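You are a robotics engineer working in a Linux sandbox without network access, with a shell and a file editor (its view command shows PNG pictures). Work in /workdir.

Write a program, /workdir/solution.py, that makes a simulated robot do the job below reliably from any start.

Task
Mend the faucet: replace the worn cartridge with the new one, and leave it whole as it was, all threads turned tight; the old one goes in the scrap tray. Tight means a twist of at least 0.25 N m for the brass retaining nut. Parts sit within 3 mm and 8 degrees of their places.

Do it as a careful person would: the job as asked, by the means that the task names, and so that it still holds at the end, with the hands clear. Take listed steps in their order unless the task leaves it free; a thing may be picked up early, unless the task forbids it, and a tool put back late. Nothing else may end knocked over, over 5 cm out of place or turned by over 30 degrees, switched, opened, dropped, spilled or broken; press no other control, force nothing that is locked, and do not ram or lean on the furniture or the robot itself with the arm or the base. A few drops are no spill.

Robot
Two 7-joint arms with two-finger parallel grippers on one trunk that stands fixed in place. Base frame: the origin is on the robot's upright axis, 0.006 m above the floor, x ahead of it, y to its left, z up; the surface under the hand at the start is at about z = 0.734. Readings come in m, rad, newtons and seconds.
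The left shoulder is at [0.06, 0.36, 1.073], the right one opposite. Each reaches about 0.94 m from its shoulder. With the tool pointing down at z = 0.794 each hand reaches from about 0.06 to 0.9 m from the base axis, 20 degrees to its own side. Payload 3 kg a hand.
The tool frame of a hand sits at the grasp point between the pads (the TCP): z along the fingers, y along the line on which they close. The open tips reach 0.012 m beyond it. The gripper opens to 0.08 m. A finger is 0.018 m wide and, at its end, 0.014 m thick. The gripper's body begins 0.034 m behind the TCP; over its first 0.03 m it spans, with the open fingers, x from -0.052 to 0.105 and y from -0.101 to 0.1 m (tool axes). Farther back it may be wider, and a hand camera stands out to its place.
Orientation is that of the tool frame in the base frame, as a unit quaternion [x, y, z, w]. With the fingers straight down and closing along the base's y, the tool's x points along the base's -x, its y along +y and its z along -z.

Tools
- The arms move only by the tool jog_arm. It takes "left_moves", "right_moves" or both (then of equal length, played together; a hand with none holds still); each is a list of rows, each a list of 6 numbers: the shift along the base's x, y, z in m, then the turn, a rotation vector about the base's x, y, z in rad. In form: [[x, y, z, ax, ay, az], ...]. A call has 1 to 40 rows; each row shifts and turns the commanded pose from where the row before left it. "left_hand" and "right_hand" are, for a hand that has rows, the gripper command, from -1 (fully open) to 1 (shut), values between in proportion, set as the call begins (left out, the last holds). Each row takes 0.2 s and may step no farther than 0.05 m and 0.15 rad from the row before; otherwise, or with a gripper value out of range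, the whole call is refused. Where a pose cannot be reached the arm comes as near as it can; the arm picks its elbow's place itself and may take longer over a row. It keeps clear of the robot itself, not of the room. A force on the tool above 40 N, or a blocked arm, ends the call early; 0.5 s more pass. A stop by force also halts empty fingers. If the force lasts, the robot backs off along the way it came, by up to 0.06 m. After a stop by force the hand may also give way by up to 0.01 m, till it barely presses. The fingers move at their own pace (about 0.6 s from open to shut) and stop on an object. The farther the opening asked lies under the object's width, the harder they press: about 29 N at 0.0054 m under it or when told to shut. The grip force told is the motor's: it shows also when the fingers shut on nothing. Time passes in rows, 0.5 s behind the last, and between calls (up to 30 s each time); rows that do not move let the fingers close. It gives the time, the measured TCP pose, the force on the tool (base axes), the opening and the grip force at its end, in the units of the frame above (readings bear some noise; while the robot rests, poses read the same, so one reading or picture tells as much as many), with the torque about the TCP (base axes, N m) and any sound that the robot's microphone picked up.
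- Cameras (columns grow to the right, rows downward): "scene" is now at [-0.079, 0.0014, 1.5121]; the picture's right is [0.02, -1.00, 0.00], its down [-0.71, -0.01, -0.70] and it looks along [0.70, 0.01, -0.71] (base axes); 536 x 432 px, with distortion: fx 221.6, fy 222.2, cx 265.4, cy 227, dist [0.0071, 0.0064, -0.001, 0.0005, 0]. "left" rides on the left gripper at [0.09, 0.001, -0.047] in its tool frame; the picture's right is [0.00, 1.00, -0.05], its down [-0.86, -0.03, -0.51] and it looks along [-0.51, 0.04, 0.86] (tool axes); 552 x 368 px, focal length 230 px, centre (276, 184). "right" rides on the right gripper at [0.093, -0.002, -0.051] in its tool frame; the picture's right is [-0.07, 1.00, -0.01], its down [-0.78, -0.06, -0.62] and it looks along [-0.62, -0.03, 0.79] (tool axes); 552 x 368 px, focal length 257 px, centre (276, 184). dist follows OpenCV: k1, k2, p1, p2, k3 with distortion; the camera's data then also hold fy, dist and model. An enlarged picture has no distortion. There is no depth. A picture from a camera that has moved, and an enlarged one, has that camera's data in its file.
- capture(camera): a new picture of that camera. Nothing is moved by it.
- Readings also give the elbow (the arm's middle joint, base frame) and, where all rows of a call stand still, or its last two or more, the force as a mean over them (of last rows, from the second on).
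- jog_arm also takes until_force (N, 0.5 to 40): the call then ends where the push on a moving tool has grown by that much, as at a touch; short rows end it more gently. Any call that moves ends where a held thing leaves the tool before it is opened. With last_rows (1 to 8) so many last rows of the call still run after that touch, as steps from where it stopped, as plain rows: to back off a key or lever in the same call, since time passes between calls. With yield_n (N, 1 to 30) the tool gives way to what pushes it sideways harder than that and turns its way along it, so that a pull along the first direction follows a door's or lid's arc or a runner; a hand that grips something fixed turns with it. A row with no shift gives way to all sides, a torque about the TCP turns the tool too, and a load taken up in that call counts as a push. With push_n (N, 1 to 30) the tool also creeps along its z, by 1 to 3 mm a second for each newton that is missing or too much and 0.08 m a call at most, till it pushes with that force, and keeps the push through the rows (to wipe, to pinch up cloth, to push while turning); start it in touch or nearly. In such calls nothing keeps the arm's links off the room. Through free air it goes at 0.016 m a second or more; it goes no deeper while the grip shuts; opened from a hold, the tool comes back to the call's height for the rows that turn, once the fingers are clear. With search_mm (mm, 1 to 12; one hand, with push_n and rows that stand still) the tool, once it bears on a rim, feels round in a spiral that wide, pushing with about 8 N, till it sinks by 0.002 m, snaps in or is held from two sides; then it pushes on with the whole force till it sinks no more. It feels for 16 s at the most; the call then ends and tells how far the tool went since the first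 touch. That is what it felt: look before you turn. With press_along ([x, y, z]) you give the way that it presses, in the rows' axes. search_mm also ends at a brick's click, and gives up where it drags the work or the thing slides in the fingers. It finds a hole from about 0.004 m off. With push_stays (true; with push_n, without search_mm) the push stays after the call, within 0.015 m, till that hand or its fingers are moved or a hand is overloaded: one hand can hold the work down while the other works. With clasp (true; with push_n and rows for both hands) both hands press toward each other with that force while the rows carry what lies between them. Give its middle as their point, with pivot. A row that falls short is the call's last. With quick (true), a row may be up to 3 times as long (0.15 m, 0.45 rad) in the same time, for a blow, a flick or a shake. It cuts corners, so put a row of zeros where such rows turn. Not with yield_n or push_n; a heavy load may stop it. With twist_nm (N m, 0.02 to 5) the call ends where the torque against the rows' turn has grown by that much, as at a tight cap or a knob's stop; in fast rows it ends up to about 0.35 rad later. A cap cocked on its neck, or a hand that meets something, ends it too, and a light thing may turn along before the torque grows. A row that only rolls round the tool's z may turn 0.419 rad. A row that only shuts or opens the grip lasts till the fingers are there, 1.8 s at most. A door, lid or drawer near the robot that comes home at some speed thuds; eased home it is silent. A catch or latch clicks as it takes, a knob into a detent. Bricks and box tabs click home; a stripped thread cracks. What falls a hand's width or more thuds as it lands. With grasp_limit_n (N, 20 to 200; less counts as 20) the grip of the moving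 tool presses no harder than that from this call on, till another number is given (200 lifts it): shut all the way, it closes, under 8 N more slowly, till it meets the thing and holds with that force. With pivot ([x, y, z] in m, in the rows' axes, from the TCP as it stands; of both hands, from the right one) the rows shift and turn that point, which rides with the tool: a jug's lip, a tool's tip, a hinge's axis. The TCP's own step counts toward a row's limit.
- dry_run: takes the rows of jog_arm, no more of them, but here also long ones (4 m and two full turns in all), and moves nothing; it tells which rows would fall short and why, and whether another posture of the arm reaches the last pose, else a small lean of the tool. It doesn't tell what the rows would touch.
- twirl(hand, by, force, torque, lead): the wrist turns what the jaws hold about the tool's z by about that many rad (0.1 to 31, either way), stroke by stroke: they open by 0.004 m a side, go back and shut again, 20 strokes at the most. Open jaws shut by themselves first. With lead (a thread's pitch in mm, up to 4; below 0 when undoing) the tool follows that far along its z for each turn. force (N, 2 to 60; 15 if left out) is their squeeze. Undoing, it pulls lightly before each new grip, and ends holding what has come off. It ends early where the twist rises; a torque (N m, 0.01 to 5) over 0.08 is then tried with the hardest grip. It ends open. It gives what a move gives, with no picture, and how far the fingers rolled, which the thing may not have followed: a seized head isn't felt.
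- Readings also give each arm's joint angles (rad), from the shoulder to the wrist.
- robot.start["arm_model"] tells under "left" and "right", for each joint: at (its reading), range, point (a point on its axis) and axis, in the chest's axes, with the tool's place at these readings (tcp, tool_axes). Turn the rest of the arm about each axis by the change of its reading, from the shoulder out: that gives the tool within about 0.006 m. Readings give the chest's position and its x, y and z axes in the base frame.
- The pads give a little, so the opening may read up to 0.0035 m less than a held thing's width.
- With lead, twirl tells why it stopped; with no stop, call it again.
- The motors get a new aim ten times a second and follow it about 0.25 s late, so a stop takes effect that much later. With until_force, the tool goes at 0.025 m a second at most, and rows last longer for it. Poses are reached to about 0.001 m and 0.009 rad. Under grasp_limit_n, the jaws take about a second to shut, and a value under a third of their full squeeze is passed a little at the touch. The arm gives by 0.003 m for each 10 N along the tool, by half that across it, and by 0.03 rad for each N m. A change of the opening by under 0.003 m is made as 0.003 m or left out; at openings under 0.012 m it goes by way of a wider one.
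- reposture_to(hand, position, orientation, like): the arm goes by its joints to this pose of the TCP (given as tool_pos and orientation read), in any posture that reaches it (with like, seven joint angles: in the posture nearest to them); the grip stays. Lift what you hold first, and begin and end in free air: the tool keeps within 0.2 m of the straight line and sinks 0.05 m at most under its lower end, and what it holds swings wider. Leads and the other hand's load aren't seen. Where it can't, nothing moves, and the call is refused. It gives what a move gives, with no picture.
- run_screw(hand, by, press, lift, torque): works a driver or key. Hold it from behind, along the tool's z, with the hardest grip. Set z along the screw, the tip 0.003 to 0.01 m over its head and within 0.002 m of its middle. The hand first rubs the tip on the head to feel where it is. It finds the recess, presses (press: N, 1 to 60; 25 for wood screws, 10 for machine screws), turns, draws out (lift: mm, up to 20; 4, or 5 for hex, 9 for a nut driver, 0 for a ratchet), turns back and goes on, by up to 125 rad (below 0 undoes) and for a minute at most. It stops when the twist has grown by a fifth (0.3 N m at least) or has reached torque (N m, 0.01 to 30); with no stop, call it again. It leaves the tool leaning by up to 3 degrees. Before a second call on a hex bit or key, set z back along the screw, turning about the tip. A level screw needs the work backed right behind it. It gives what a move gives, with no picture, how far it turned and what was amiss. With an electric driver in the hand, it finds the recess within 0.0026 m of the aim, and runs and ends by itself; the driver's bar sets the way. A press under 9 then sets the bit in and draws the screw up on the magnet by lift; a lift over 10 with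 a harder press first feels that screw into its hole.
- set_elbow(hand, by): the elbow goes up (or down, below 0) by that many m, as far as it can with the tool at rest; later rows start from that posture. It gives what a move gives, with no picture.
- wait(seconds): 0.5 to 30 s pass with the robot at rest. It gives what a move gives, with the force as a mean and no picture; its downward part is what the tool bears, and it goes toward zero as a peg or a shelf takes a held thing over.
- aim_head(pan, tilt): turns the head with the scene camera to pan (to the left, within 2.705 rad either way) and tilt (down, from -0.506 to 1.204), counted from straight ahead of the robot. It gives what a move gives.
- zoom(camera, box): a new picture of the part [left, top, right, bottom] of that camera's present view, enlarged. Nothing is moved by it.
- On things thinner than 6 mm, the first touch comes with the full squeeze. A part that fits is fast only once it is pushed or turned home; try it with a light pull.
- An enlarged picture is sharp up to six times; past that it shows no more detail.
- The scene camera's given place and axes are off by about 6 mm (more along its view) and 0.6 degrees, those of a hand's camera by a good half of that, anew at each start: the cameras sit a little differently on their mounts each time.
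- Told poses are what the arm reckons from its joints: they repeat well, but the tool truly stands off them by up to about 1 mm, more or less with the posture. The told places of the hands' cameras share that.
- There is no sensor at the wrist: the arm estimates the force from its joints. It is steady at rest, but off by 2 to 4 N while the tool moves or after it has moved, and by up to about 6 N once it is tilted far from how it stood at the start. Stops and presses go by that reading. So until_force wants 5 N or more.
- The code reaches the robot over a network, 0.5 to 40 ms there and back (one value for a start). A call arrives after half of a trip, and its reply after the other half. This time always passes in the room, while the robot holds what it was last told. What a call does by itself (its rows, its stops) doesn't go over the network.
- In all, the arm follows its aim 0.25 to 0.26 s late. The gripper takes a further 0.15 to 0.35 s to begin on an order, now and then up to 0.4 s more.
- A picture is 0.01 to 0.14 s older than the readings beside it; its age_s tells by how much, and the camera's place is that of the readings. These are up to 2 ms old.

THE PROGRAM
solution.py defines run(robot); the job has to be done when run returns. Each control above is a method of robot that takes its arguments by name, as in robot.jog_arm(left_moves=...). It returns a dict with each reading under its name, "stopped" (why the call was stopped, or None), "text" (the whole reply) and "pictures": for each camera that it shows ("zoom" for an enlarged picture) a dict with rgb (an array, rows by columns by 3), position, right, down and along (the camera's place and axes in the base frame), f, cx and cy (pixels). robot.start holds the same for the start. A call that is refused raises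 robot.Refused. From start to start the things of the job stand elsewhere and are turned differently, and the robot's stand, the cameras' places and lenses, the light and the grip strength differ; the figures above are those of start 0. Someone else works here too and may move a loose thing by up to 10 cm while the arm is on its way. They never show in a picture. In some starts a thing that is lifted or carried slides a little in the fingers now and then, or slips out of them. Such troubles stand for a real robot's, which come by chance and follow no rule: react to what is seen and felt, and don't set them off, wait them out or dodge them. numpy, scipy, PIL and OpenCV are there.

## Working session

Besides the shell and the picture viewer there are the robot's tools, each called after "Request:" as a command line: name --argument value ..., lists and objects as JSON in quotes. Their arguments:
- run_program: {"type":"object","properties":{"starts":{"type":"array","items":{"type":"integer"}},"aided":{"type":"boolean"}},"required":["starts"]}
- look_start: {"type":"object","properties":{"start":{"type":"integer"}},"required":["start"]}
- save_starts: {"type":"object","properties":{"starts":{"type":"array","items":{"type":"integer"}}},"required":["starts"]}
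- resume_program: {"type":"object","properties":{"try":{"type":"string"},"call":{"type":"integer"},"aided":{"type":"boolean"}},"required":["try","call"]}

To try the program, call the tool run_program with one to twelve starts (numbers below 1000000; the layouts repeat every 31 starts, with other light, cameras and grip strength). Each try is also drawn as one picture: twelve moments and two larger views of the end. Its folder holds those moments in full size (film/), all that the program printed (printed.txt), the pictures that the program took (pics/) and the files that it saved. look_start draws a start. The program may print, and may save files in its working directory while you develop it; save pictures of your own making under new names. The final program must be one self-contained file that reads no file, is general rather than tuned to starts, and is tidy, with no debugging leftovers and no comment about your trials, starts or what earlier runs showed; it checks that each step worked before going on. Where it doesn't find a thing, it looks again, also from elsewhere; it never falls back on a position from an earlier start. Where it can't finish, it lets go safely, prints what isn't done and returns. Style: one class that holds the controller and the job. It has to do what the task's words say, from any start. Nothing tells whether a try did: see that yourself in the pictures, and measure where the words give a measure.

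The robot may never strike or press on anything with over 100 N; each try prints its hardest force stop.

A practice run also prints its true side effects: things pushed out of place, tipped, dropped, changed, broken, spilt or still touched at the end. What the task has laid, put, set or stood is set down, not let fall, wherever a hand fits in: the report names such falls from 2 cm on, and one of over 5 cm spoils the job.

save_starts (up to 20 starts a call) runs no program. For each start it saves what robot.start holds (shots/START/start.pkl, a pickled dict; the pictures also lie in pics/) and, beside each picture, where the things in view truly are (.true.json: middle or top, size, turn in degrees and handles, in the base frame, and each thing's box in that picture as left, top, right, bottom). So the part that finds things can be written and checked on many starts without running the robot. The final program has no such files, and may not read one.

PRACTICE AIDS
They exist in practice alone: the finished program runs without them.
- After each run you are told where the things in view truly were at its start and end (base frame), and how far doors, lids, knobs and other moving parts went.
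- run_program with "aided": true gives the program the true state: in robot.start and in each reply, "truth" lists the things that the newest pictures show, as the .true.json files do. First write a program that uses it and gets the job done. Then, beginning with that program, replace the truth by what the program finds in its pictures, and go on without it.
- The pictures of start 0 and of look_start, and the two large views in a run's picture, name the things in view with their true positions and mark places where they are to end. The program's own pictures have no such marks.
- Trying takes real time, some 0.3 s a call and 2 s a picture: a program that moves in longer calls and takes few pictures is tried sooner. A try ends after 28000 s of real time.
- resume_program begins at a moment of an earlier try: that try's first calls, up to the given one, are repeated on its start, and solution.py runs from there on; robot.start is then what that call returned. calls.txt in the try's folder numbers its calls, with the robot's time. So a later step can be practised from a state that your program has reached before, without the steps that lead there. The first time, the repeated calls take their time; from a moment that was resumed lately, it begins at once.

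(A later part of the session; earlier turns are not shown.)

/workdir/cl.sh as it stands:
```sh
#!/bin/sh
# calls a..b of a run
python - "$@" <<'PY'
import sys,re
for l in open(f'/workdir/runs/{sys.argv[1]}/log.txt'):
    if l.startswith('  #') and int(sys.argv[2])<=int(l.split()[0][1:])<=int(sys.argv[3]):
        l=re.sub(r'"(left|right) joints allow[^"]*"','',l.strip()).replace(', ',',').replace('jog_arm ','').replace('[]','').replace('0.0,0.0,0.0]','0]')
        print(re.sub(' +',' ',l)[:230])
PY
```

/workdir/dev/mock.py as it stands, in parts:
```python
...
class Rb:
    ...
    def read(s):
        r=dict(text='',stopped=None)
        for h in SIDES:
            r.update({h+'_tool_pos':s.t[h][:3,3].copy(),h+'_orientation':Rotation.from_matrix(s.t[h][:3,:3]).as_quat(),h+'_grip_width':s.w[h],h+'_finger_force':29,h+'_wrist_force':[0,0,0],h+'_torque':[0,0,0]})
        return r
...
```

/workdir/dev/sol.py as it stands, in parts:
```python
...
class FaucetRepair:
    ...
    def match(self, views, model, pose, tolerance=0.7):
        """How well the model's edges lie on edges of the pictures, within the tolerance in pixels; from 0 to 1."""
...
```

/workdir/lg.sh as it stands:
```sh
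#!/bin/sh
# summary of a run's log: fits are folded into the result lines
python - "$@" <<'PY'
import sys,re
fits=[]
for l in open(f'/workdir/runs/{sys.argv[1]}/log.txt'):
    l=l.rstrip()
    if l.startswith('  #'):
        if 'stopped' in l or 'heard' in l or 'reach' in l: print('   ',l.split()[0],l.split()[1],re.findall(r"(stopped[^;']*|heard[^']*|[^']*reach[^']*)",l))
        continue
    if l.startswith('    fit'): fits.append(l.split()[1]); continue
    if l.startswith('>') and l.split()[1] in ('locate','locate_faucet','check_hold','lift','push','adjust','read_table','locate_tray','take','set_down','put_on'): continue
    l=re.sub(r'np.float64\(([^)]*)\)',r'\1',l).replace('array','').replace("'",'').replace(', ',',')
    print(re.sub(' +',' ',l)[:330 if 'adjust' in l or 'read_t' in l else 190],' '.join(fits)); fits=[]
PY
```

```bash
cd /workdir && python - <<'E'
import re,numpy as np,glob
out=[]
for f in sorted(glob.glob('runs/025_*/log.txt')):
    prev=None
    for l in open(f):
        m=re.match(r"  #(\d+) ([\d.]+) (\w+) (\w) (?:\((\d+), (\[[^\]]*\])\))?.*-> (\[[^\]]*\]) F (\[[^\]]*\])",l)
        if not m: continue
        p=np.array(eval(m[7])); mv=np.array(eval(m[6])) if m[6] else np.zeros(6)
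        if prev and prev[0]==m[4] and not mv.any() and m[3]!='set_elbow' and np.linalg.norm(prev[2][:3])>30: out.append(np.r_[(p-prev[1])*1e3,prev[2][:3]/prev[3]])
        prev=(m[4],p,mv,int(m[5] or 1))
o=np.array(out); print(len(o)); print(np.round(o[:14],1)); print(np.abs(o[:,:3]).mean(0),np.abs(o[:,:3]).max(0),[np.polyfit(o[:,3+i],o[:,i],1) for i in range(3)])
E
./lg.sh 025_start3 | sed -n '/install \[nut/,/install \[lever/p' | cut -c1-170; ./cl.sh 025_start3 268 290 | cut -c1-150
```

```text
76
[[  0.8  -0.3   0.1 -12.4   8.   -9.6]
 [  0.1   0.5   0.5 -10.6   0.8  -5.6]
 [  0.3  -0.2   0.8   2.9  -3.2  -0.5]
 [ -0.8  -0.5  -0.1   0.1  -0.   -5. ]
 [  0.    0.   -0.1   0.    0.    9.2]
 [ -1.1  -0.1  -0.3   4.4   0.3  -0.4]
 [  0.4  -0.1   0.  -30.2  12.6  -0. ]
 [  0.    0.1   0.    9.    0.6   1.2]
 [  0.   -0.3   0.4 -11.7  -3.6  -2.6]
 [ -0.1  -0.1   1.    2.5  -4.1  -4.4]
 [ -0.1   0.   -0.1   7.1   0.5  -0.7]
 [  0.   -0.1   0.  -11.   -3.2  -3.7]
 [ -0.3  -0.1   0.1 -28.3   2.8  -5.4]
 [ -0.2   0.7  -1.2 -18.6   6.7 -12.9]]
[0.24210526 0.26184211 0.23815789] [1.3 1.4 1.2] [array([-0.00547465, -0.0086727 ]), array([ 0.00086685, -0.0452961 ]), array([-0.00517622, -0.07403698])]
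> install [nut] 375.3 
< locate (nut,[507.8,-111.5,739.0] ypr [-0.7,0.0,0.0],over seat,-89.8,206.4,([0.508,-0.111,0.753],14.0,0,[0.738,0.769])) cpu 0.6 0.76 0.77
< lift (nut,[-0.2,-0.2,-26.8] ypr [-60.1,-0.1,0.2],0.0429,0.0428) cpu 0.0 
< locate_faucet ([703.4,-44.3,739.1] ypr [90.3,0.0,0.0],([0.701,-0.02,0.791],-125.0,0,[0.738,0.845])) cpu 0.5 0.6 0.67
< check_hold (nut,[-0.2,0.5,-26.7] ypr [-60.1,-0.1,0.2]) cpu 0.2 0.71 0.72
< push (True,([ 0.18,-0.2 ,-3.1 ]),([-1.2,-0.7,11.1]),[],10.1,99.7) cpu 0.0 
    #284 409.1 ['stopped in row 3 (right hand): it sank and bears again, or is held from two sides']
< push (True,([ 0. , 0. ,-2.4]),([-0.2,-2.1, 5.7]),[],4.9,94.5) cpu 0.0 
< locate (nut,[703.1,-45.3,833.9] ypr [0.1,0.0,0.0],over seat,5.0,1.0,([0.703,-0.045,0.848],45.0,0,[0.833,0.863])) cpu 0.5 0.66 0.66
> tighten [] 417.1 
< push (True,([ 0. , 0. ,-2.4]),([-2.5,-3.6, 5.3]),[],None,None) cpu 0.0 
< push (True,([ 0. , 0. ,-2.3]),([-1.6,-2.5, 4.5]),[],None,None) cpu 0.0 
    #313 474.9 ['stopped in row 5 (right hand): the torque grew by the amount asked']
> draw_tight [right] 474.9 
< push (True,([-0.07,-0.19,-7.2 ]),([-4.9,-4.5,13. ]),[],None,None) cpu 0.0 
< push (True,([ 0. , 0. ,-2.4]),([-0.6,-2.3, 4.7]),[],None,None) cpu 0.0 
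< push (True,([ 0. , 0. ,-2.4]),([-1.8,-3.2, 5. ]),[],None,None) cpu 0.0 
< push (True,([ 0. , 0. ,-2.4]),([-3.1,-2.1, 6.6]),[],None,None) cpu 0.0 
    #351 572.5 ['stopped in row 15 (right hand): the torque grew by the amount asked']
> draw_tight [right] 572.5 
< push (True,([-0.34,-0.26,-7. ]),([-4.3,-4.7,14.1]),[],None,None) cpu 0.0 
< locate (nut,[703.3,-44.9,829.3] ypr [24.9,0.0,0.0],over seat,0.4,0.7,([0.703,-0.045,0.844],-20.0,0,[0.828,0.859])) cpu 0.6 0.74 0.74
> install [dome] 587.5 
< locate (dome,[731.7,-252.3,738.9] ypr [-0.0,0.0,0.0],over seat,-88.5,210.0,([0.732,-0.252,0.757],175.0,0,[0.738,0.776])) cpu 0.4 0.75 0.76
< lift (dome,[-0.0,0.1,-28.3] ypr [-30.0,-0.1,-0.1],0.0493,0.0487) cpu 0.0 
< locate_faucet ([703.4,-44.8,739.3] ypr [90.4,0.0,0.0],([0.701,-0.02,0.791],-125.0,0,[0.738,0.845])) cpu 0.8 0.57 0.67
< check_hold (dome,[-0.0,-0.0,-28.3] ypr [-30.0,-0.1,-0.1]) cpu 0.1 0.8 0.8
< push (True,([ 0.78,-0.5 ,-3.4 ]),([-0.9, 0.4, 5.5]),[],31.8,120.1) cpu 0.0 
    #399 626.8 ['stopped in row 3 (right hand): it sank and bears again, or is held from two sides']
< push (True,([-0.2,-0.3,-2.2]),([-0.5,-0.9, 4.2]),[],1.3,89.6) cpu 0.0 
    #404 630.4 ['heard: snap']
< push (True,([ -1.64, -0.62,-10.4 ]),([-1.5,-1.5,15.9]),[snap],-0.1,88.2) cpu 0.0 
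< locate (dome,[703.2,-45.2,827.5] ypr [-0.0,0.0,0.0],over seat,-0.1,0.4,([0.703,-0.045,0.846],-125.0,0,[0.827,0.865])) cpu 0.4 0.64 0.64
> install [lever] 636.9 
#268 392.8 r (7,[149.7,38.6,0.4,3.9,-9.6,11.7]) -> [0.7564,-0.047,0.9764] F [-0.2,-2.7,0.3] M [0.01,-0.04,-0.08] w 0.0429 36.0 q7 -0.733 
#269 capture {'camera': 'right'}
#270 zoom {'camera': 'right','box': [252,59,470,205]}
#271 394.3 r (5,[-105.0,51.6,-9.7,-4.5,8.9,0.1]) -> [0.6514,0.005,0.9679] F [2.4,-1.8,-0.9] M [0.16,0.18,-0.16] w 0.0429 36.0 q7 -0.595 
#272 capture {'camera': 'right'}
#273 zoom {'camera': 'right','box': [73,36,298,186]}
#274 396.3 r (4,[51.7,-49.0,-29.4,-0.6,0.2,19.4]) -> [0.7033,-0.0442,0.938] F [-0.8,-0.2,0.8] M [-0.1,-0.09,0.05] w 0.0429 36.4 q7 -1.004 
#275 zoom {'camera': 'right','box': [132,182,388,353]}
#276 397.2 r (1,[0.6,0.2,0.4,-0.1,0.0,0.3]) -> [0.7035,-0.0439,0.939] F [-0.4,-0.6,-0.3] M [-0.05,0.03,-0.03] w 0.0429 36.1 q7 -1.016 
#277 400.7 r (14,[0.4,-0.1,-67.3,0.2,0.0,-0.7]) {'until_force': 11} -> [0.7043,-0.0438,0.8712] F [0.1,-1.0,-0.8] M [0.2,-0.13,0.01] w 0.0429 36.1 q7 -
#278 401.4 r (1,[-0.4,-0.1,-0.9,-0.1,0.0,0.2]) -> [0.7036,-0.0439,0.871] F [0.7,-0.4,0.6] M [0.14,-0.01,0.04] w 0.0429 36.4 q7 -0.99 
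#279 402.1 r (1,[0.0,0.0,-2.4,0]) -> [0.7036,-0.0441,0.8682] F [0.4,-0.2,1.1] M [0.16,-0.01,0.03] w 0.0429 35.6 q7 -0.99 
#280 402.8 r (1,[0.0,0.1,-2.4,0]) -> [0.7034,-0.0438,0.8658] F [0.0,0.4,4.0] M [0.14,0.1,0.07] w 0.0429 36.5 q7 -0.99 
#281 403.5 r (1,[0.1,-0.1,-2.4,0]) -> [0.7035,-0.0438,0.8657] F [-0.2,0.2,7.3] M [0.11,0.18,0.06] w 0.0429 36.1 q7 -0.988 
#282 404.2 r (1,[0.1,-0.1,-1.2,0]) -> [0.7036,-0.0437,0.8657] F [-1.2,-0.7,11.1] M [0.05,0.27,0.04] w 0.0429 36.6 q7 -0.988 
#283 405.0 r (1,[-0.2,0.2,2.8,0]) -> [0.7036,-0.0437,0.8657] F [-0.2,0.3,6.4] M [0.1,0.12,0.08] w 0.0429 36.4 q7 -0.99 
#284 409.1 r (3,[0.0,0.0,0.0,0]) {'push_n': 8,'search_mm': 4,'press_along': [0,0,-1]} -> [0.7029,-0.0453,0.8605] F [1.2,-1.0,2.6] M [0.21,0.07,0.08] w
#285 409.9 r (1,[0.0,0.0,-2.4,0]) -> [0.7029,-0.0453,0.8605] F [-0.2,-2.1,5.7] M [0.24,0.12,0.07] w 0.0429 35.5 q7 -0.997 
#286 410.6 r (1,[0.0,0.0,2.2,0]) -> [0.7029,-0.0453,0.8605] F [1.3,-1.3,2.2] M [0.27,0.08,0.06] w 0.0429 36.3 q7 -0.997 
#287 411.9 r (2,[0.0,0.0,0.0,0]) {'right_hand': -0.6204007424717961} -> [0.7029,-0.0453,0.8604] F [0.8,-1.3,1.5] M [0.2,0.03,0.05] w 0.0649 0.2 q7 -0.
#288 413.8 r (7,[0.0,0.0,65.0,0]) -> [0.7031,-0.0454,0.925] F [1.0,-1.1,-2.8] M [0.05,-0.02,0.22] w 0.0649 0.1 q7 -1.005 
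#289 415.7 r (3,[70.5,7.2,9.0,-0.1,-0.1,-19.1]) -> [0.7739,-0.0387,0.9343] F [0.6,-1.6,1.3] M [0.22,0.11,-0.18] w 0.0649 0.1 q7 -0.756 
#290 zoom {'camera': 'right','box': [274,83,473,216]}
```

```bash
cd /workdir && ./cl.sh 025_start9 299 428 | sed -E "s/ w [0-9.]+ [0-9.]+//; s/\{'right_hand'[^}]*\}/jaws/; s/^#([0-9]+) [0-9.]+ r/\1/; s/0\.0,0\.0,//g" | cut -c1-125
```

```text
#299 zoom {'camera': 'right','box': [44,50,285,211]}
300 (18,[56.6,-43.9,-3.8,-0.4,0.2,141.3]) -> [0.6294,-0.0075,0.9415] F [0.6,1.5,1.1] M [-0.26,0.32,-0.11] q7 -3.014 
301 (2,[0.0,0]) jaws -> [0.6293,-0.0074,0.9415] F [0.6,1.2,1.6] M [-0.23,0.32,-0.14] q7 -3.011 
302 (13,[0.4,-1.2,-63.7,-0.0,0.4,-0.2]) {'until_force': 11} -> [0.6291,-0.009,0.878] F [0.9,-0.7,-1.1] M [-0.08,0.25,-0.13] q
303 (1,[0.5,0.4,-1.6,0]) -> [0.6297,-0.0085,0.8759] F [0.5,-0.1,-0.8] M [-0.1,0.15,-0.08] q7 -2.972 
304 (2,[0.0,0]) jaws -> [0.6296,-0.0087,0.8761] F [0.8,0.3,-0.8] M [-0.14,0.2,-0.1] q7 -2.972 
305 (1,[-2.4,0]) -> [0.6296,-0.0086,0.8761] F [-0.5,-0.6,3.3] M [-0.17,0.24,-0.11] q7 -2.972 
306 (36,[-0.6,-140.0]) {'twist_nm': 0.3} -> [0.6296,-0.0086,0.8758] F [-0.2,0.7,0.0] M [-0.27,0.09,0.2] q7 -1.803 [,'stopped 
307 (1,[-2.4,0]) -> [0.6296,-0.0086,0.8757] F [-1.5,-0.3,3.6] M [-0.27,0.13,0.2] q7 -1.803 
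308 (1,[-1.2,0]) -> [0.6296,-0.0085,0.8757] F [-2.9,-1.5,7.7] M [-0.29,0.18,0.19] q7 -1.803 
309 (1,[0.0,-0.1,-1.2,0]) -> [0.6296,-0.0085,0.8757] F [-3.4,-1.8,9.2] M [-0.29,0.2,0.19] q7 -1.803 
310 (1,[0.0,-0.1,-1.2,0]) -> [0.6296,-0.0085,0.8757] F [-4.1,-2.3,11.2] M [-0.29,0.21,0.2] q7 -1.803 
311 (1,[-0.1,-0.1,-1.2,0]) -> [0.6296,-0.0085,0.8757] F [-4.9,-2.9,13.1] M [-0.29,0.22,0.2] q7 -1.803 
312 (1,[-0.0,-1.0]) -> [0.6297,-0.0085,0.8757] F [-5.0,-3.5,13.5] M [-0.2,0.24,0.22] q7 -1.791 
313 (1,[-0.0,-1.0]) -> [0.6297,-0.0085,0.8757] F [-5.2,-4.0,15.3] M [-0.13,0.22,0.13] q7 -1.777 
314 (1,[-0.0,-1.0]) -> [0.6297,-0.0085,0.8757] F [-5.4,-3.7,15.1] M [-0.13,0.19,0.12] q7 -1.761 
315 (1,[-0.0,-1.0]) -> [0.6297,-0.0086,0.8757] F [-5.4,-2.2,15.3] M [-0.25,0.27,0.13] q7 -1.747 
316 (1,[-0.0,-1.0]) -> [0.6297,-0.0086,0.8757] F [-4.1,-2.4,14.8] M [-0.24,0.48,0.14] q7 -1.731 
317 (1,[-0.0,-1.0]) -> [0.6297,-0.0086,0.8757] F [-3.8,-3.2,13.4] M [-0.25,0.5,0.11] q7 -1.712 
318 (1,[-0.0,-1.0]) -> [0.6297,-0.0086,0.8757] F [-3.5,-4.3,12.6] M [-0.19,0.5,0.11] q7 -1.696 
319 (1,[-0.0,-1.0]) -> [0.6297,-0.0086,0.8757] F [-4.1,-4.3,13.7] M [-0.25,0.44,0.07] q7 -1.682 
320 (1,[-0.0,-1.0]) -> [0.6298,-0.0086,0.8757] F [-4.5,-5.2,13.7] M [-0.12,0.38,0.11] q7 -1.667 
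321 (1,[-0.0,-1.0]) -> [0.6298,-0.0086,0.8757] F [-4.5,-5.8,14.6] M [-0.11,0.36,0.11] q7 -1.653 
322 (36,[-0.6,-140.0]) {'twist_nm': 0.3} -> [0.6298,-0.0087,0.8751] F [-4.8,-5.1,13.4] M [-0.32,0.21,-0.18] q7 0.592 
323 (15,[-0.2,-56.1]) {'twist_nm': 0.3} -> [0.6298,-0.0086,0.8748] F [-5.0,-4.4,11.7] M [0.05,0.25,-0.14] q7 1.477 
324 (1,[0.1,0.3,6.4,0]) -> [0.6298,-0.0086,0.8748] F [-0.7,-1.7,0.1] M [0.1,0.13,-0.13] q7 1.477 
325 (2,[0.0,0]) jaws -> [0.6298,-0.0087,0.8748] F [-1.0,-1.6,0.5] M [0.09,0.15,-0.15] q7 1.485 
326 (33,[-0.1,0.1,0.3,-0.2,0.2,270.4]) -> [0.6301,-0.0092,0.8749] F [0.2,0.1,0.8] M [-0.04,0.17,-0.17] q7 -2.826 
327 (1,[-0.4,0.5,0.1,0.1,-0.1,-0.2]) -> [0.6298,-0.0076,0.8754] F [0.7,0.6,0.9] M [-0.1,0.26,-0.16] q7 -2.82 
328 (1,[-0.1,-0.6,-0.2,0.1,0.0,0.0]) -> [0.6287,-0.0088,0.8752] F [-0.2,-0.9,0.6] M [-0.01,0.24,-0.14] q7 -2.824 
329 (1,[0.6,0.1,-0.1,-0.2,0.0,0.0]) -> [0.6299,-0.0086,0.875] F [-0.3,-0.9,-0.1] M [-0.12,0.25,-0.09] q7 -2.82 
330 (2,[0.0,0]) jaws -> [0.6299,-0.0084,0.8751] F [-0.4,-1.0,0.2] M [-0.1,0.29,-0.09] q7 -2.82 
331 (1,[-2.4,0]) -> [0.6299,-0.0084,0.8751] F [-2.3,-2.4,6.0] M [-0.12,0.35,-0.09] q7 -2.82 
332 (36,[-0.6,-140.0]) {'twist_nm': 0.3} -> [0.6296,-0.0085,0.8746] F [-2.1,-2.8,4.3] M [-0.13,0.08,-0.21] q7 -0.599 
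333 (33,[-0.5,-130.1]) {'twist_nm': 0.3} -> [0.6296,-0.0085,0.8746] F [-0.7,-1.1,0.1] M [-0.08,0.11,0.08] q7 -0.375 [,'stoppe
334 (1,[-2.4,0]) -> [0.6296,-0.0085,0.8746] F [-1.7,-1.9,3.5] M [-0.09,0.16,0.07] q7 -0.375 
335 (1,[-1.2,0]) -> [0.6296,-0.0085,0.8746] F [-3.0,-2.8,7.0] M [-0.09,0.22,0.07] q7 -0.375 
336 (1,[-1.2,0]) -> [0.6296,-0.0084,0.8746] F [-3.6,-3.3,8.9] M [-0.1,0.25,0.07] q7 -0.375 
337 (1,[-0.0,-0.1,-1.2,0]) -> [0.6296,-0.0084,0.8746] F [-4.4,-3.8,10.8] M [-0.11,0.27,0.06] q7 -0.377 
338 (1,[-0.1,-0.1,-1.2,0]) -> [0.6296,-0.0084,0.8745] F [-5.1,-4.2,12.8] M [-0.13,0.28,0.06] q7 -0.377 
339 (1,[-0.0,-1.0]) -> [0.6296,-0.0084,0.8745] F [-4.4,-4.3,13.2] M [-0.16,0.33,0.07] q7 -0.361 
340 (1,[-0.0,-1.0]) -> [0.6296,-0.0084,0.8745] F [-4.3,-4.0,14.1] M [-0.08,0.35,0.03] q7 -0.342 
341 (1,[-0.0,-1.0]) -> [0.6296,-0.0084,0.8745] F [-4.2,-4.2,12.8] M [-0.02,0.44,-0.02] q7 -0.328 
342 (1,[-0.0,-1.0]) -> [0.6297,-0.0084,0.8745] F [-5.0,-4.2,13.2] M [-0.01,0.37,0.0] q7 -0.311 
343 (1,[-0.0,-1.0]) -> [0.6297,-0.0084,0.8745] F [-4.9,-4.0,14.0] M [-0.11,0.29,-0.09] q7 -0.297 
344 (1,[-0.0,-1.0]) -> [0.6297,-0.0084,0.8745] F [-5.1,-4.5,12.8] M [-0.09,0.24,-0.06] q7 -0.278 
345 (1,[-0.0,-1.0]) -> [0.6297,-0.0084,0.8745] F [-3.8,-4.2,12.2] M [-0.13,0.36,-0.08] q7 -0.264 
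346 (1,[-0.0,-1.0]) -> [0.6297,-0.0084,0.8745] F [-3.2,-6.1,13.5] M [0.04,0.42,-0.12] q7 -0.248 
347 (1,[-0.0,-1.0]) -> [0.6297,-0.0084,0.8745] F [-3.5,-5.0,13.2] M [-0.14,0.41,-0.18] q7 -0.229 
348 (1,[-0.0,-1.0]) -> [0.6297,-0.0084,0.8745] F [-3.7,-5.4,13.3] M [-0.11,0.39,-0.16] q7 -0.213 
349 (30,[-0.5,-116.2]) {'twist_nm': 0.3} -> [0.6297,-0.0084,0.8744] F [-0.5,-0.7,0.4] M [-0.06,0.11,0.06] q7 0.133 [,'stopped
350 (1,[-2.4,0]) -> [0.6297,-0.0084,0.8744] F [-2.0,-2.0,5.5] M [-0.08,0.19,0.06] q7 0.133 
351 (1,[-1.2,0]) -> [0.6297,-0.0084,0.8744] F [-2.5,-2.5,7.2] M [-0.08,0.22,0.07] q7 0.131 
352 (1,[-1.2,0]) -> [0.6297,-0.0084,0.8744] F [-3.3,-2.9,9.1] M [-0.09,0.23,0.07] q7 0.131 
353 (1,[-1.2,0]) -> [0.6297,-0.0084,0.8744] F [-4.1,-3.5,11.1] M [-0.05,0.26,0.08] q7 0.131 
354 (1,[-0.1,0.0,-1.2,0]) -> [0.6297,-0.0084,0.8744] F [-4.6,-4.0,12.7] M [-0.05,0.29,0.07] q7 0.129 
355 (1,[-0.0,-1.0]) -> [0.6297,-0.0084,0.8744] F [-4.1,-3.6,12.7] M [-0.16,0.31,0.16] q7 0.145 
356 (1,[-0.0,-1.0]) -> [0.6298,-0.0084,0.8744] F [-4.2,-3.7,12.5] M [-0.2,0.29,0.13] q7 0.159 
357 (1,[-0.0,-1.0]) -> [0.6298,-0.0084,0.8744] F [-4.3,-3.2,13.5] M [-0.28,0.28,0.15] q7 0.175 
358 (1,[-0.0,-1.0]) -> [0.6298,-0.0084,0.8744] F [-3.9,-2.8,13.0] M [-0.28,0.28,0.21] q7 0.194 
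359 (1,[-0.0,-1.0]) -> [0.6298,-0.0084,0.8744] F [-3.7,-4.1,13.3] M [-0.1,0.28,0.18] q7 0.209 
360 (1,[-0.0,-1.0]) -> [0.6298,-0.0084,0.8744] F [-3.7,-4.0,11.9] M [-0.17,0.29,0.13] q7 0.225 
361 (1,[-0.0,-1.0]) -> [0.6298,-0.0084,0.8744] F [-4.1,-3.8,12.2] M [-0.14,0.3,0.13] q7 0.241 
362 (1,[-0.0,-1.0]) -> [0.6298,-0.0084,0.8744] F [-3.9,-4.2,12.7] M [-0.12,0.34,0.08] q7 0.257 
363 (1,[-0.0,-1.0]) -> [0.6298,-0.0084,0.8744] F [-4.2,-5.6,12.8] M [-0.01,0.28,0.02] q7 0.276 
364 (1,[-0.0,-1.0]) -> [0.6298,-0.0084,0.8744] F [-4.6,-5.0,13.2] M [-0.04,0.23,0.01] q7 0.29 
365 (24,[-0.4,-94.7]) {'twist_nm': 0.3} -> [0.63,-0.0086,0.8741] F [-4.8,-3.0,12.9] M [0.08,0.45,-0.02] q7 1.805 
366 (1,[0.1,0.0,6.5,0]) -> [0.63,-0.0086,0.8741] F [-0.7,-0.6,2.2] M [0.16,0.34,-0.02] q7 1.806 
367 (2,[0.0,0]) jaws -> [0.6298,-0.0085,0.8729] F [-0.3,0.9,0.2] M [-0.01,0.28,-0.04] q7 1.801 
368 (37,[-0.1,-0.1,1.3,0.4,-0.1,300.0]) -> [0.6308,-0.0086,0.8735] F [0.2,-0.3,0.1] M [-0.17,0.27,0.02] q7 -2.981 
369 (1,[-1.0,-0.0,0.6,0.2,0.1,-0.1]) -> [0.6295,-0.0087,0.8743] F [0.8,-0.4,-0.4] M [-0.16,0.36,0.0] q7 -2.976 
370 (2,[0.0,0]) jaws -> [0.6295,-0.0086,0.8744] F [0.4,-0.7,0.8] M [-0.09,0.29,0.0] q7 -2.979 
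371 (1,[-2.4,0]) -> [0.6295,-0.0086,0.8744] F [-1.5,-2.3,6.8] M [-0.11,0.36,0.0] q7 -2.979 
372 (36,[-0.6,-140.0]) {'twist_nm': 0.3} -> [0.6298,-0.0078,0.8736] F [2.3,-0.7,2.2] M [-0.25,0.21,-0.02] q7 -0.745 
373 (33,[-0.5,-130.0]) {'twist_nm': 0.3} -> [0.6303,-0.0089,0.8731] F [6.1,2.5,1.9] M [-0.43,0.66,-0.29] q7 1.328 
374 (1,[2.2,0]) -> [0.6303,-0.0089,0.8731] F [6.6,3.3,-0.1] M [-0.55,0.77,-0.23] q7 1.328 
375 (2,[0.0,0]) jaws -> [0.6292,-0.0088,0.8741] F [2.3,0.9,0.0] M [-0.31,0.35,-0.16] q7 1.33 
376 (33,[0.5,0.2,-1.2,0.4,0.4,270.2]) -> [0.6298,-0.009,0.8731] F [0.8,-1.1,0.7] M [-0.02,0.35,-0.07] q7 -2.981 
377 (1,[-0.1,0.4,-0.2,0.0,0.2,-0.1]) -> [0.6289,-0.0083,0.8734] F [-0.2,-0.7,-0.1] M [-0.09,0.16,-0.07] q7 -2.981 
378 (1,[0.5,-0.2,-0.3,0.0,0.2,-0.0]) -> [0.6291,-0.0083,0.8736] F [-0.8,-0.1,-1.3] M [-0.15,0.04,-0.09] q7 -2.986 
379 (1,[0.3,-0.2,-0.4,0.0,-0.1,-0.0]) -> [0.6302,-0.0084,0.8725] F [-0.4,0.1,-0.7] M [-0.15,0.07,-0.04] q7 -2.986 
380 (1,[-0.3,-0.1,0.2,0.0,-0.1,-0.0]) -> [0.6302,-0.0085,0.8725] F [-0.4,0.1,-0.7] M [-0.14,0.07,-0.04] q7 -2.986 
381 (1,[-0.3,-0.1,0.2,0.0,-0.1,-0.0]) -> [0.6289,-0.0084,0.8737] F [1.1,0.8,-0.1] M [-0.26,0.29,0.01] q7 -2.972 
382 (2,[0.0,0]) jaws -> [0.6293,-0.0088,0.8736] F [1.9,1.2,0.2] M [-0.41,0.41,0.0] q7 -2.972 
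383 (1,[-2.4,0]) -> [0.6293,-0.0088,0.8736] F [-0.3,-0.3,5.0] M [-0.31,0.17,-0.01] q7 -2.972 
384 (36,[-0.6,-140.0]) {'twist_nm': 0.3} -> [0.6299,-0.0077,0.8729] F [3.5,2.6,2.0] M [-0.27,0.36,-0.23] q7 -0.754 
385 (33,[-0.5,-130.5]) {'twist_nm': 0.3} -> [0.6304,-0.0081,0.8726] F [2.3,3.1,0.9] M [-0.46,0.51,0.04] q7 0.103 [,'stopped i
386 (1,[-2.4,0]) -> [0.6304,-0.0081,0.8726] F [1.6,2.4,3.4] M [-0.42,0.44,0.08] q7 0.101 
387 (1,[-1.2,0]) -> [0.6304,-0.0081,0.8726] F [-1.3,0.7,8.7] M [-0.33,0.6,0.07] q7 0.101 
388 (1,[-1.2,0]) -> [0.6304,-0.0081,0.8726] F [-1.9,0.2,10.5] M [-0.48,0.54,0.04] q7 0.101 
389 (1,[-1.2,0]) -> [0.6304,-0.0081,0.8726] F [-2.7,-0.3,12.5] M [-0.43,0.55,0.03] q7 0.101 
390 (1,[-1.2,0]) -> [0.6304,-0.0081,0.8726] F [-3.6,-1.0,13.4] M [-0.15,0.3,0.0] q7 0.101 
391 (1,[-0.0,-1.0]) -> [0.6304,-0.0081,0.8726] F [-4.5,-1.5,14.1] M [-0.33,0.53,0.04] q7 0.117 
392 (1,[-0.0,-1.0]) -> [0.6305,-0.0081,0.8726] F [-4.3,-1.6,12.1] M [-0.3,0.27,0.04] q7 0.131 
393 (1,[-0.0,-1.0]) -> [0.6305,-0.0081,0.8726] F [-4.4,-1.0,10.9] M [-0.12,0.27,-0.05] q7 0.143 
394 (1,[-0.0,-1.0]) -> [0.6305,-0.0082,0.8725] F [-6.9,-2.5,13.2] M [-0.19,0.21,-0.01] q7 0.159 
395 (1,[-0.0,-1.0]) -> [0.6305,-0.0082,0.8725] F [-7.3,-2.4,12.6] M [-0.14,-0.11,0.05] q7 0.18 
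396 (1,[-0.0,-1.0]) -> [0.6305,-0.0082,0.8725] F [-4.2,-0.7,12.0] M [-0.12,0.23,-0.01] q7 0.195 
397 (1,[-0.0,-1.0]) -> [0.6305,-0.0082,0.8725] F [-5.7,-2.2,13.1] M [-0.16,0.07,0.03] q7 0.211 
398 (1,[-0.0,-1.0]) -> [0.6305,-0.0082,0.8725] F [-3.9,-1.6,12.2] M [-0.05,0.16,0.02] q7 0.227 
399 (1,[-0.0,-1.0]) -> [0.6305,-0.0082,0.8725] F [-4.5,-2.7,12.4] M [-0.01,-0.01,-0.03] q7 0.243 
400 (1,[-0.0,-1.0]) -> [0.6305,-0.0082,0.8725] F [-3.8,-2.1,13.2] M [-0.16,0.32,-0.06] q7 0.258 
401 (20,[-0.3,-76.6]) {'twist_nm': 0.3} -> [0.6304,-0.0091,0.8721] F [-2.8,-5.4,14.5] M [-0.21,0.6,-0.15] q7 1.48 
402 (1,[6.5,0]) -> [0.6304,-0.0091,0.8721] F [0.8,-3.1,3.0] M [-0.13,0.62,-0.07] q7 1.48 
403 (2,[0.0,0]) jaws -> [0.6303,-0.0092,0.8721] F [1.3,-1.1,0.4] M [0.03,0.21,-0.12] q7 1.48 
404 (33,[-0.6,0.6,-0.7,-0.2,0.2,270.3]) -> [0.6302,-0.0085,0.8715] F [0.7,0.1,-2.5] M [0.09,0.15,0.02] q7 -2.819 
405 (1,[-0.5,-0.1,-0.1,-0.1,0.1,0.1]) -> [0.6304,-0.0087,0.8717] F [1.3,0.5,-2.3] M [0.06,0.22,0.01] q7 -2.819 
406 (1,[-0.4,0.1,-0.2,-0.1,0.0,0.0]) -> [0.6292,-0.0086,0.8718] F [1.6,0.8,-1.2] M [-0.01,0.21,-0.07] q7 -2.817 
407 (1,[0.3,-0.0,-0.3,-0.1,0.0,0.0]) -> [0.6298,-0.0084,0.871] F [0.6,0.5,-2.0] M [-0.12,0.13,-0.01] q7 -2.812 
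408 (2,[0.0,0]) jaws -> [0.6297,-0.0083,0.8709] F [1.5,1.6,-1.9] M [-0.09,-0.1,-0.03] q7 -2.813 
409 (1,[-2.4,0]) -> [0.6297,-0.0083,0.8709] F [-1.4,-1.7,3.3] M [-0.17,0.32,0.04] q7 -2.813 
410 (36,[-0.6,-140.0]) {'twist_nm': 0.3} -> [0.6302,-0.008,0.8703] F [1.7,-1.5,0.2] M [0.05,-0.34,-0.28] q7 -0.887 [,'stopped
411 (1,[-2.4,0]) -> [0.6302,-0.008,0.8703] F [1.3,-2.6,5.6] M [-0.03,0.72,0.18] q7 -0.89 
412 (1,[-1.2,0]) -> [0.6302,-0.008,0.8702] F [1.7,-2.7,6.8] M [-0.04,0.84,0.07] q7 -0.892 
413 (1,[-1.2,0]) -> [0.6302,-0.008,0.8702] F [-1.4,-4.1,9.3] M [0.15,-0.13,-0.06] q7 -0.892 
414 (1,[0.0,-0.1,-1.2,0]) -> [0.6302,-0.008,0.8702] F [-1.9,-5.0,13.3] M [-0.06,0.67,0.14] q7 -0.892 
415 (1,[0.0,-0.2,-1.2,0]) -> [0.6302,-0.008,0.8701] F [-1.6,-4.8,14.4] M [-0.08,0.74,0.05] q7 -0.892 
416 (1,[-0.0,-1.0]) -> [0.6302,-0.0079,0.8701] F [-1.0,-4.2,11.6] M [0.09,0.03,0.3] q7 -0.887 
417 (1,[-0.0,-1.0]) -> [0.6302,-0.0079,0.87] F [-2.3,-5.4,13.9] M [-0.11,0.23,0.45] q7 -0.874 
418 (1,[-0.0,-1.0]) -> [0.6302,-0.0079,0.87] F [-2.0,-5.2,14.1] M [0.03,0.33,0.63] q7 -0.86 
419 (1,[-0.0,-1.0]) -> [0.6302,-0.0079,0.8699] F [-1.6,-4.9,14.5] M [-0.05,0.67,0.54] q7 -0.848 
420 (1,[0.0,0.2,6.3,0]) -> [0.6302,-0.0079,0.8698] F [3.5,-1.3,0.1] M [-0.12,0.04,0.42] q7 -0.843 
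421 (2,[0.0,0]) jaws -> [0.6303,-0.0079,0.8698] F [2.5,-0.8,0.4] M [0.02,0.27,0.0] q7 -0.831 
422 (7,[65.0,0]) -> [0.6299,-0.0084,0.9347] F [-0.7,1.2,-1.4] M [-0.19,0.12,-0.24] q7 -0.843 
423 (2,[69.9,14.0,5.2,-0.2,-0.5,-7.3]) -> [0.6996,0.0066,0.9398] F [0.8,-1.0,-0.4] M [-0.19,0.19,-0.11] q7 -0.752 
#424 zoom {'camera': 'right','box': [269,32,525,203]}
425 (4,[-126.3,29.0,0.1,0.3,0.1,-0.0]) -> [0.5737,0.0347,0.9395] F [1.8,0.7,0.3] M [-0.28,0.36,-0.12] q7 -0.611 
#426 zoom {'camera': 'right','box': [45,50,286,211]}
427 (3,[-13.7,-80.2,0.0,-0.2,0.0,-1.0]) -> [0.5593,-0.0462,0.9399] F [1.3,0.2,1.5] M [-0.2,0.36,-0.27] q7 -0.712 
428 (3,[-8.4,-52.7,-94.7,-0.3,0.0,-0.2]) -> [0.551,-0.0978,0.8448] F [1.1,0.3,0.6] M [0.02,0.45,-0.14] q7 -0.738 
```

```bash
cd /workdir && cat > dev/tw.py <<'E'
import re,numpy as np,glob,sys
for f in sorted(glob.glob(f'/workdir/runs/{sys.argv[1]}/log.txt')):
    L=open(f).read().split('\n'); print(f.split('/')[-2])
    def show(lines):
        o=[]
        for l in lines:
            m=re.match(r"  #(\d+) [\d.]+ (\w+) \w (?:\(\d+, (\[[^\]]*\])\))?.* F (\[[^\]]*\]) M (\[[^\]]*\]) w ([\d.]+).* q7 (\S+)",l)
            if not m: continue
            mv=eval(m[3]) if m[3] else [0]*6
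            tag='J' if '_hand' in l else f't{mv[5]:.0f}' if abs(mv[5])>0.4 else 'dn' if mv[2]<0 else 'up' if mv[2]>0 else 'w'
            o.append(f"{tag}{'!' if 'stopped' in l else ''}:{eval(m[5])[2]}/{float(m[7])*57.3:.1f}")
        print('   ',' '.join(o))
    i=[k for k,l in enumerate(L) if l.startswith('> draw_tight')]
    if i: j=next(k for k in range(i[-1],len(L)) if L[k].startswith('> locate')); show(L[i[-1]-2:j])
    i=next(k for k,l in enumerate(L) if l.startswith('> unscrew')); j=next(k for k in range(i,len(L)) if L[k].startswith('< push')); show(L[j-1:j+4])
E
python dev/tw.py '025_*'
```

```text
025_start1
    t-140!:-0.34/-96.1 dn:-0.34/-96.2 dn:-0.17/-96.2 dn:-0.21/-96.3 dn:-0.17/-96.3 dn:-0.19/-96.4 t-1:0.43/-96.3 t-1:0.55/-95.7 t-1:0.58/-94.8 up:0.53/-94.6 J:0.0/-94.6 up:0.05/-94.1
    dn:0.08/88.5 t15:0.09/74.6 up:0.14/74.6 t255:0.05/-157.3
025_start10
    t-1:0.07/-59.8 t-109!:-0.48/-67.7 dn:-0.42/-67.6 dn:-0.41/-67.5 dn:-0.25/-67.4 dn:-0.21/-67.4 dn:-0.22/-67.3 t-1:0.19/-67.4 t-1:0.52/-68.0 t-1:0.57/-68.9 up:0.58/-69.0 J:-0.04/-70.0 up:-0.14/-70.4
    dn:-0.01/-178.6 t15:-0.13/-164.2 up:-0.11/-164.2 t255:-0.19/75.2
025_start11
    t-140!:-0.25/6.3 dn:-0.37/6.4 dn:-0.07/6.4 dn:-0.2/6.5 dn:-0.16/6.5 dn:-0.23/6.5 t-1:0.42/6.3 t-1:0.4/5.7 t-1:0.47/4.7 t-1:0.59/3.8 t-1:0.68/3.0 up:0.62/2.9 J:0.02/1.9 up:-0.09/2.0
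    dn:-0.07/-192.2 t15:0.0/-179.3 up:-0.06/-179.3 t255:-0.11/57.9
025_start2
    t-140:0.02/-33.0 t-130!:-0.03/41.4 dn:0.02/41.2 dn:-0.29/41.1 dn:-0.13/41.0 dn:-0.21/41.0 dn:-0.03/40.9 t-1:0.26/41.0 t-1:0.46/41.7 t-1:0.53/42.8 t-1:0.53/43.5 up:0.31/43.8 J:0.0/44.7 up:-0.01/45.5
    dn:-0.01/95.9 t15:-0.04/82.0 up:-0.11/82.0 t255:0.04/-152.3
025_start3
    t-140!:-0.27/-119.8 dn:0.03/-120.0 dn:-0.45/-120.0 dn:-0.39/-120.0 dn:-0.34/-120.0 t-1:0.14/-119.9 t-1:0.32/-119.3 t-1:0.45/-118.3 t-1:0.53/-117.3 t-1:0.6/-116.5 up:0.37/-116.3 J:-0.04/-116.2 up:0.01/-115.5
    dn:-0.08/95.9 t15:0.0/81.6 up:-0.06/81.6 t255:-0.23/-151.7
025_start5
    t-140!:-0.19/64.2 dn:-0.21/64.3 dn:-0.03/64.2 dn:-0.06/64.3 dn:-0.01/64.3 t-1:0.36/63.8 t-1:0.25/63.0 t-1:0.31/62.3 t-1:0.39/61.6 t-1:0.45/60.5 t-1:0.58/59.8 t-1:0.62/58.9 up:0.48/58.6 J:-0.08/58.1 up:-0.1/59.0
    dn:-0.05/-179.0 t15:-0.09/-165.3 up:-0.06/-165.2 t255:-0.17/68.6
025_start7
    t-140:0.03/-43.5 t-130!:-0.4/-155.4 dn:-0.37/-155.3 dn:-0.31/-155.2 dn:-0.29/-155.1 dn:-0.22/-155.0 dn:-0.22/-155.0 t-1:0.13/-155.0 t-1:0.43/-155.6 t-1:0.49/-156.4 t-1:0.55/-157.3 t-1:0.62/-158.3 up:0.64/-158.5 J:-0.08/-159.4 up:-0.11/-160.2
    dn:-0.1/-189.3 t15:-0.04/-175.4 up:-0.01/-175.3 t255:-0.04/63.0
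025_start9
    t-140!:-0.28/-50.8 dn:0.18/-51.0 dn:0.07/-51.1 dn:-0.06/-51.1 dn:0.14/-51.1 dn:0.05/-51.1 t-1:0.3/-50.8 t-1:0.45/-50.1 t-1:0.63/-49.3 t-1:0.54/-48.6 up:0.42/-48.3 J:0.0/-47.6 up:-0.24/-48.3
    dn:0.03/92.0 t15:-0.1/78.5 up:-0.09/78.5 t255:-0.09/-154.9
```

```bash
cd /workdir && ./lg.sh 025_start5 | sed -n '/install \[new/,/install \[nut/p' | cut -c1-180; ./cl.sh 025_start5 213 243 | sed -E "s/ q7.*//; s/^#([0-9]+) [0-9.]+ l/\1/; s/0\.0,0\.0,//g; s/ M \[[^]]*\]//" | cut -c1-125
```

```text
> install [new cartridge] 326.5 
< locate (new cartridge,[726.3,336.0,748.3] ypr [0.0,0.0,0.0],over seat,-78.5,220.8,([0.726,0.337,0.784],129.0,0,[0.748,0.82])) cpu 0.4 0.62 0.62
< lift (new cartridge,[0.5,-0.7,-63.4] ypr [60.2,-0.2,-0.1],0.0095,0.0096) cpu 0.0 
< locate_faucet ([730.5,115.1,743.2] ypr [-25.7,0.0,0.0],([0.754,0.106,0.8],119.0,0,[0.745,0.855])) cpu 0.4 0.65 0.68
< check_hold (new cartridge,[-0.6,0.0,-62.8] ypr [60.2,-0.3,-0.3]) cpu 0.2 0.66 0.71
< push (True,([-0.22,-0.4 ,-2.9 ]),([-1.7, 2.4, 4.8]),[],22.7,102.2) cpu 0.0 
    #222 361.6 ['stopped in row 3 (left hand): it sank and bears again, or is held from two sides']
< push (True,([ 0. , 0. ,-2.4]),([-1. , 0.6, 3.9]),[],15.3,94.8) cpu 0.0 
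< push (True,([ -2.23, 0.86,-18.2 ]),([-4.7, 3. ,29.5]),[],2.3,81.8) cpu 0.0 
< locate (new cartridge,[730.7,115.5,826.8] ypr [0.0,0.0,0.0],over seat,2.1,0.5,([0.73,0.115,0.862],135.0,0,[0.827,0.898])) cpu 0.5 0.51 0.5
!! Trouble: the new cartridge does not sit in its place. 
> recover [] 378.9 
> install [new cartridge] 382.7 
< locate (new cartridge,[730.6,115.3,826.8] ypr [-0.0,0.0,0.0],over seat,2.1,0.3,([0.73,0.115,0.862],135.0,0,[0.827,0.898])) cpu 0.4 0.48 0.5
< lift (new cartridge,[0.1,0.5,-63.7] ypr [59.6,-0.4,-0.1],0.0095,0.0096) cpu 0.0 
< locate_faucet ([729.9,115.2,745.2] ypr [-25.8,0.0,0.0],([0.754,0.106,0.8],119.0,0,[0.745,0.855])) cpu 0.4 0.65 0.65
< check_hold (new cartridge,[0.1,0.6,-64.2] ypr [59.6,-0.4,-0.1]) cpu 0.2 0.69 0.72
< push (True,([-1.06,-0.14,-2.5 ]),([-0.1, 1.2, 2.4]),[],17.9,99.4) cpu 0.0 
< push (True,([ -2.96, 1.44,-19.9 ]),([-5.3, 2.3,30. ]),[],-0.6,80.8) cpu 0.0 
< locate (new cartridge,[730.4,114.9,826.5] ypr [-0.0,0.0,0.0],over seat,-0.2,0.5,([0.73,0.115,0.862],138.0,0,[0.827,0.898])) cpu 0.4 0.47 0.48
> install [nut] 431.0 
#213 zoom {'camera': 'left','box': [85,59,281,190]}
214 (4,[-44.9,-8.2,-87.1,2.9,10.1,9.4]) -> [0.731,0.1163,0.9342] F [1.9,1.5,-0.8] w 0.0095 37.2
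#215 zoom {'camera': 'left','box': [117,158,409,353]}
216 (1,[0.2,-2.1,-0.1,0.1,0.1,-0.1]) -> [0.7315,0.1143,0.9347] F [0.9,1.3,-1.6] w 0.0095 37.1
217 (5,[-0.3,-0.1,-20.6,0.0,0.3,-0.1]) {'until_force': 11} -> [0.7311,0.1143,0.9143] F [0.0,1.1,-0.5] w 0.0095 37.5
218 (1,[0.1,-0.1,-1.5,0.1,-0.2,-0.1]) -> [0.731,0.1143,0.9121] F [-0.3,0.6,-0.4] w 0.0095 36.8
219 (1,[-2.4,0]) -> [0.7312,0.1143,0.9105] F [0.0,1.1,0.3] w 0.0095 37.0
220 (1,[-0.1,0.0,-2.4,0]) -> [0.7311,0.1147,0.9102] F [-1.7,2.4,4.8] w 0.0095 36.7
221 (1,[0.2,0.4,2.6,0]) -> [0.731,0.1148,0.91] F [0.1,1.2,0.0] w 0.0095 36.8
222 (3,[0.0,0]) {'push_n': 8,'search_mm': 4,'press_along': [0,0,-1]} -> [0.7302,0.1153,0.9028] F [1.1,-0.2,0.0] w 0.0095 37.4
223 (1,[-2.4,0]) -> [0.7302,0.1153,0.9028] F [-1.0,0.6,3.9] w 0.0095 37.2
224 (1,[-2.4,0]) -> [0.7303,0.1152,0.9027] F [-2.2,1.1,8.4] w 0.0095 36.8
225 (1,[-0.1,0.1,-2.4,0]) -> [0.7307,0.1148,0.9013] F [-1.8,1.0,9.8] w 0.0095 36.8
226 (1,[-0.3,0.3,-2.4,0]) -> [0.7305,0.1149,0.8992] F [0.9,-0.2,9.4] w 0.0095 36.8
227 (1,[-0.2,0.2,-2.4,0]) -> [0.7304,0.115,0.897] F [0.5,-0.7,9.4] w 0.0095 37.4
228 (1,[-0.1,0.2,-2.4,0]) -> [0.7303,0.115,0.8946] F [1.2,-0.2,9.7] w 0.0095 36.9
229 (1,[-0.1,0.2,-2.4,0]) -> [0.7301,0.1149,0.8921] F [0.8,0.3,9.3] w 0.0095 37.2
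230 (1,[0.1,0.2,-2.4,0]) -> [0.7305,0.1152,0.8899] F [-0.6,-0.2,10.7] w 0.0095 37.5
231 (1,[-0.2,0.1,-2.4,0]) -> [0.7305,0.1154,0.8899] F [0.1,-0.9,14.6] w 0.0095 36.8
232 (1,[-0.2,-0.1,-2.4,0]) -> [0.7305,0.1154,0.8898] F [-2.6,1.5,18.4] w 0.0095 36.7
233 (1,[-0.2,-0.1,-2.4,0]) -> [0.7305,0.1154,0.8898] F [-4.2,1.9,21.8] w 0.0095 37.4
234 (1,[-0.3,-0.1,-2.4,0]) -> [0.7305,0.1154,0.8898] F [-3.0,2.3,26.2] w 0.0095 36.8
235 (1,[-0.2,-0.1,-1.2,0]) -> [0.7305,0.1154,0.8898] F [-3.7,2.6,27.9] w 0.0095 37.0
236 (1,[-0.2,-0.1,-1.2,0]) -> [0.7306,0.1154,0.8898] F [-4.7,3.0,29.5] w 0.0095 37.1
237 (1,[2.0,-0.8,16.4,0]) -> [0.7308,0.1152,0.8899] F [-0.8,0.8,3.9] w 0.0095 37.2
238 (2,[0.0,0]) {'left_hand': 0.21061222766895238} -> [0.7307,0.1152,0.8898] F [0.4,0.2,-0.4] w 0.0313 0.0
239 (7,[65.0,0]) -> [0.7301,0.1156,0.9527] F [0.3,1.3,-1.0] w 0.0313 0.1
240 (2,[-46.0,-54.2,-5.6,-0.3,0.2,-9.0]) -> [0.6837,0.0616,0.9473] F [1.5,0.9,-1.1] w 0.0313 0.1
#241 zoom {'camera': 'left','box': [238,70,479,231]}
242 (4,[118.2,54.8,-0.2,-0.3,0.0,-0.2]) -> [0.8031,0.1157,0.9474] F [1.1,0.7,-1.2] w 0.0313 0.0
#243 zoom {'camera': 'left','box': [28,71,283,241]}
```

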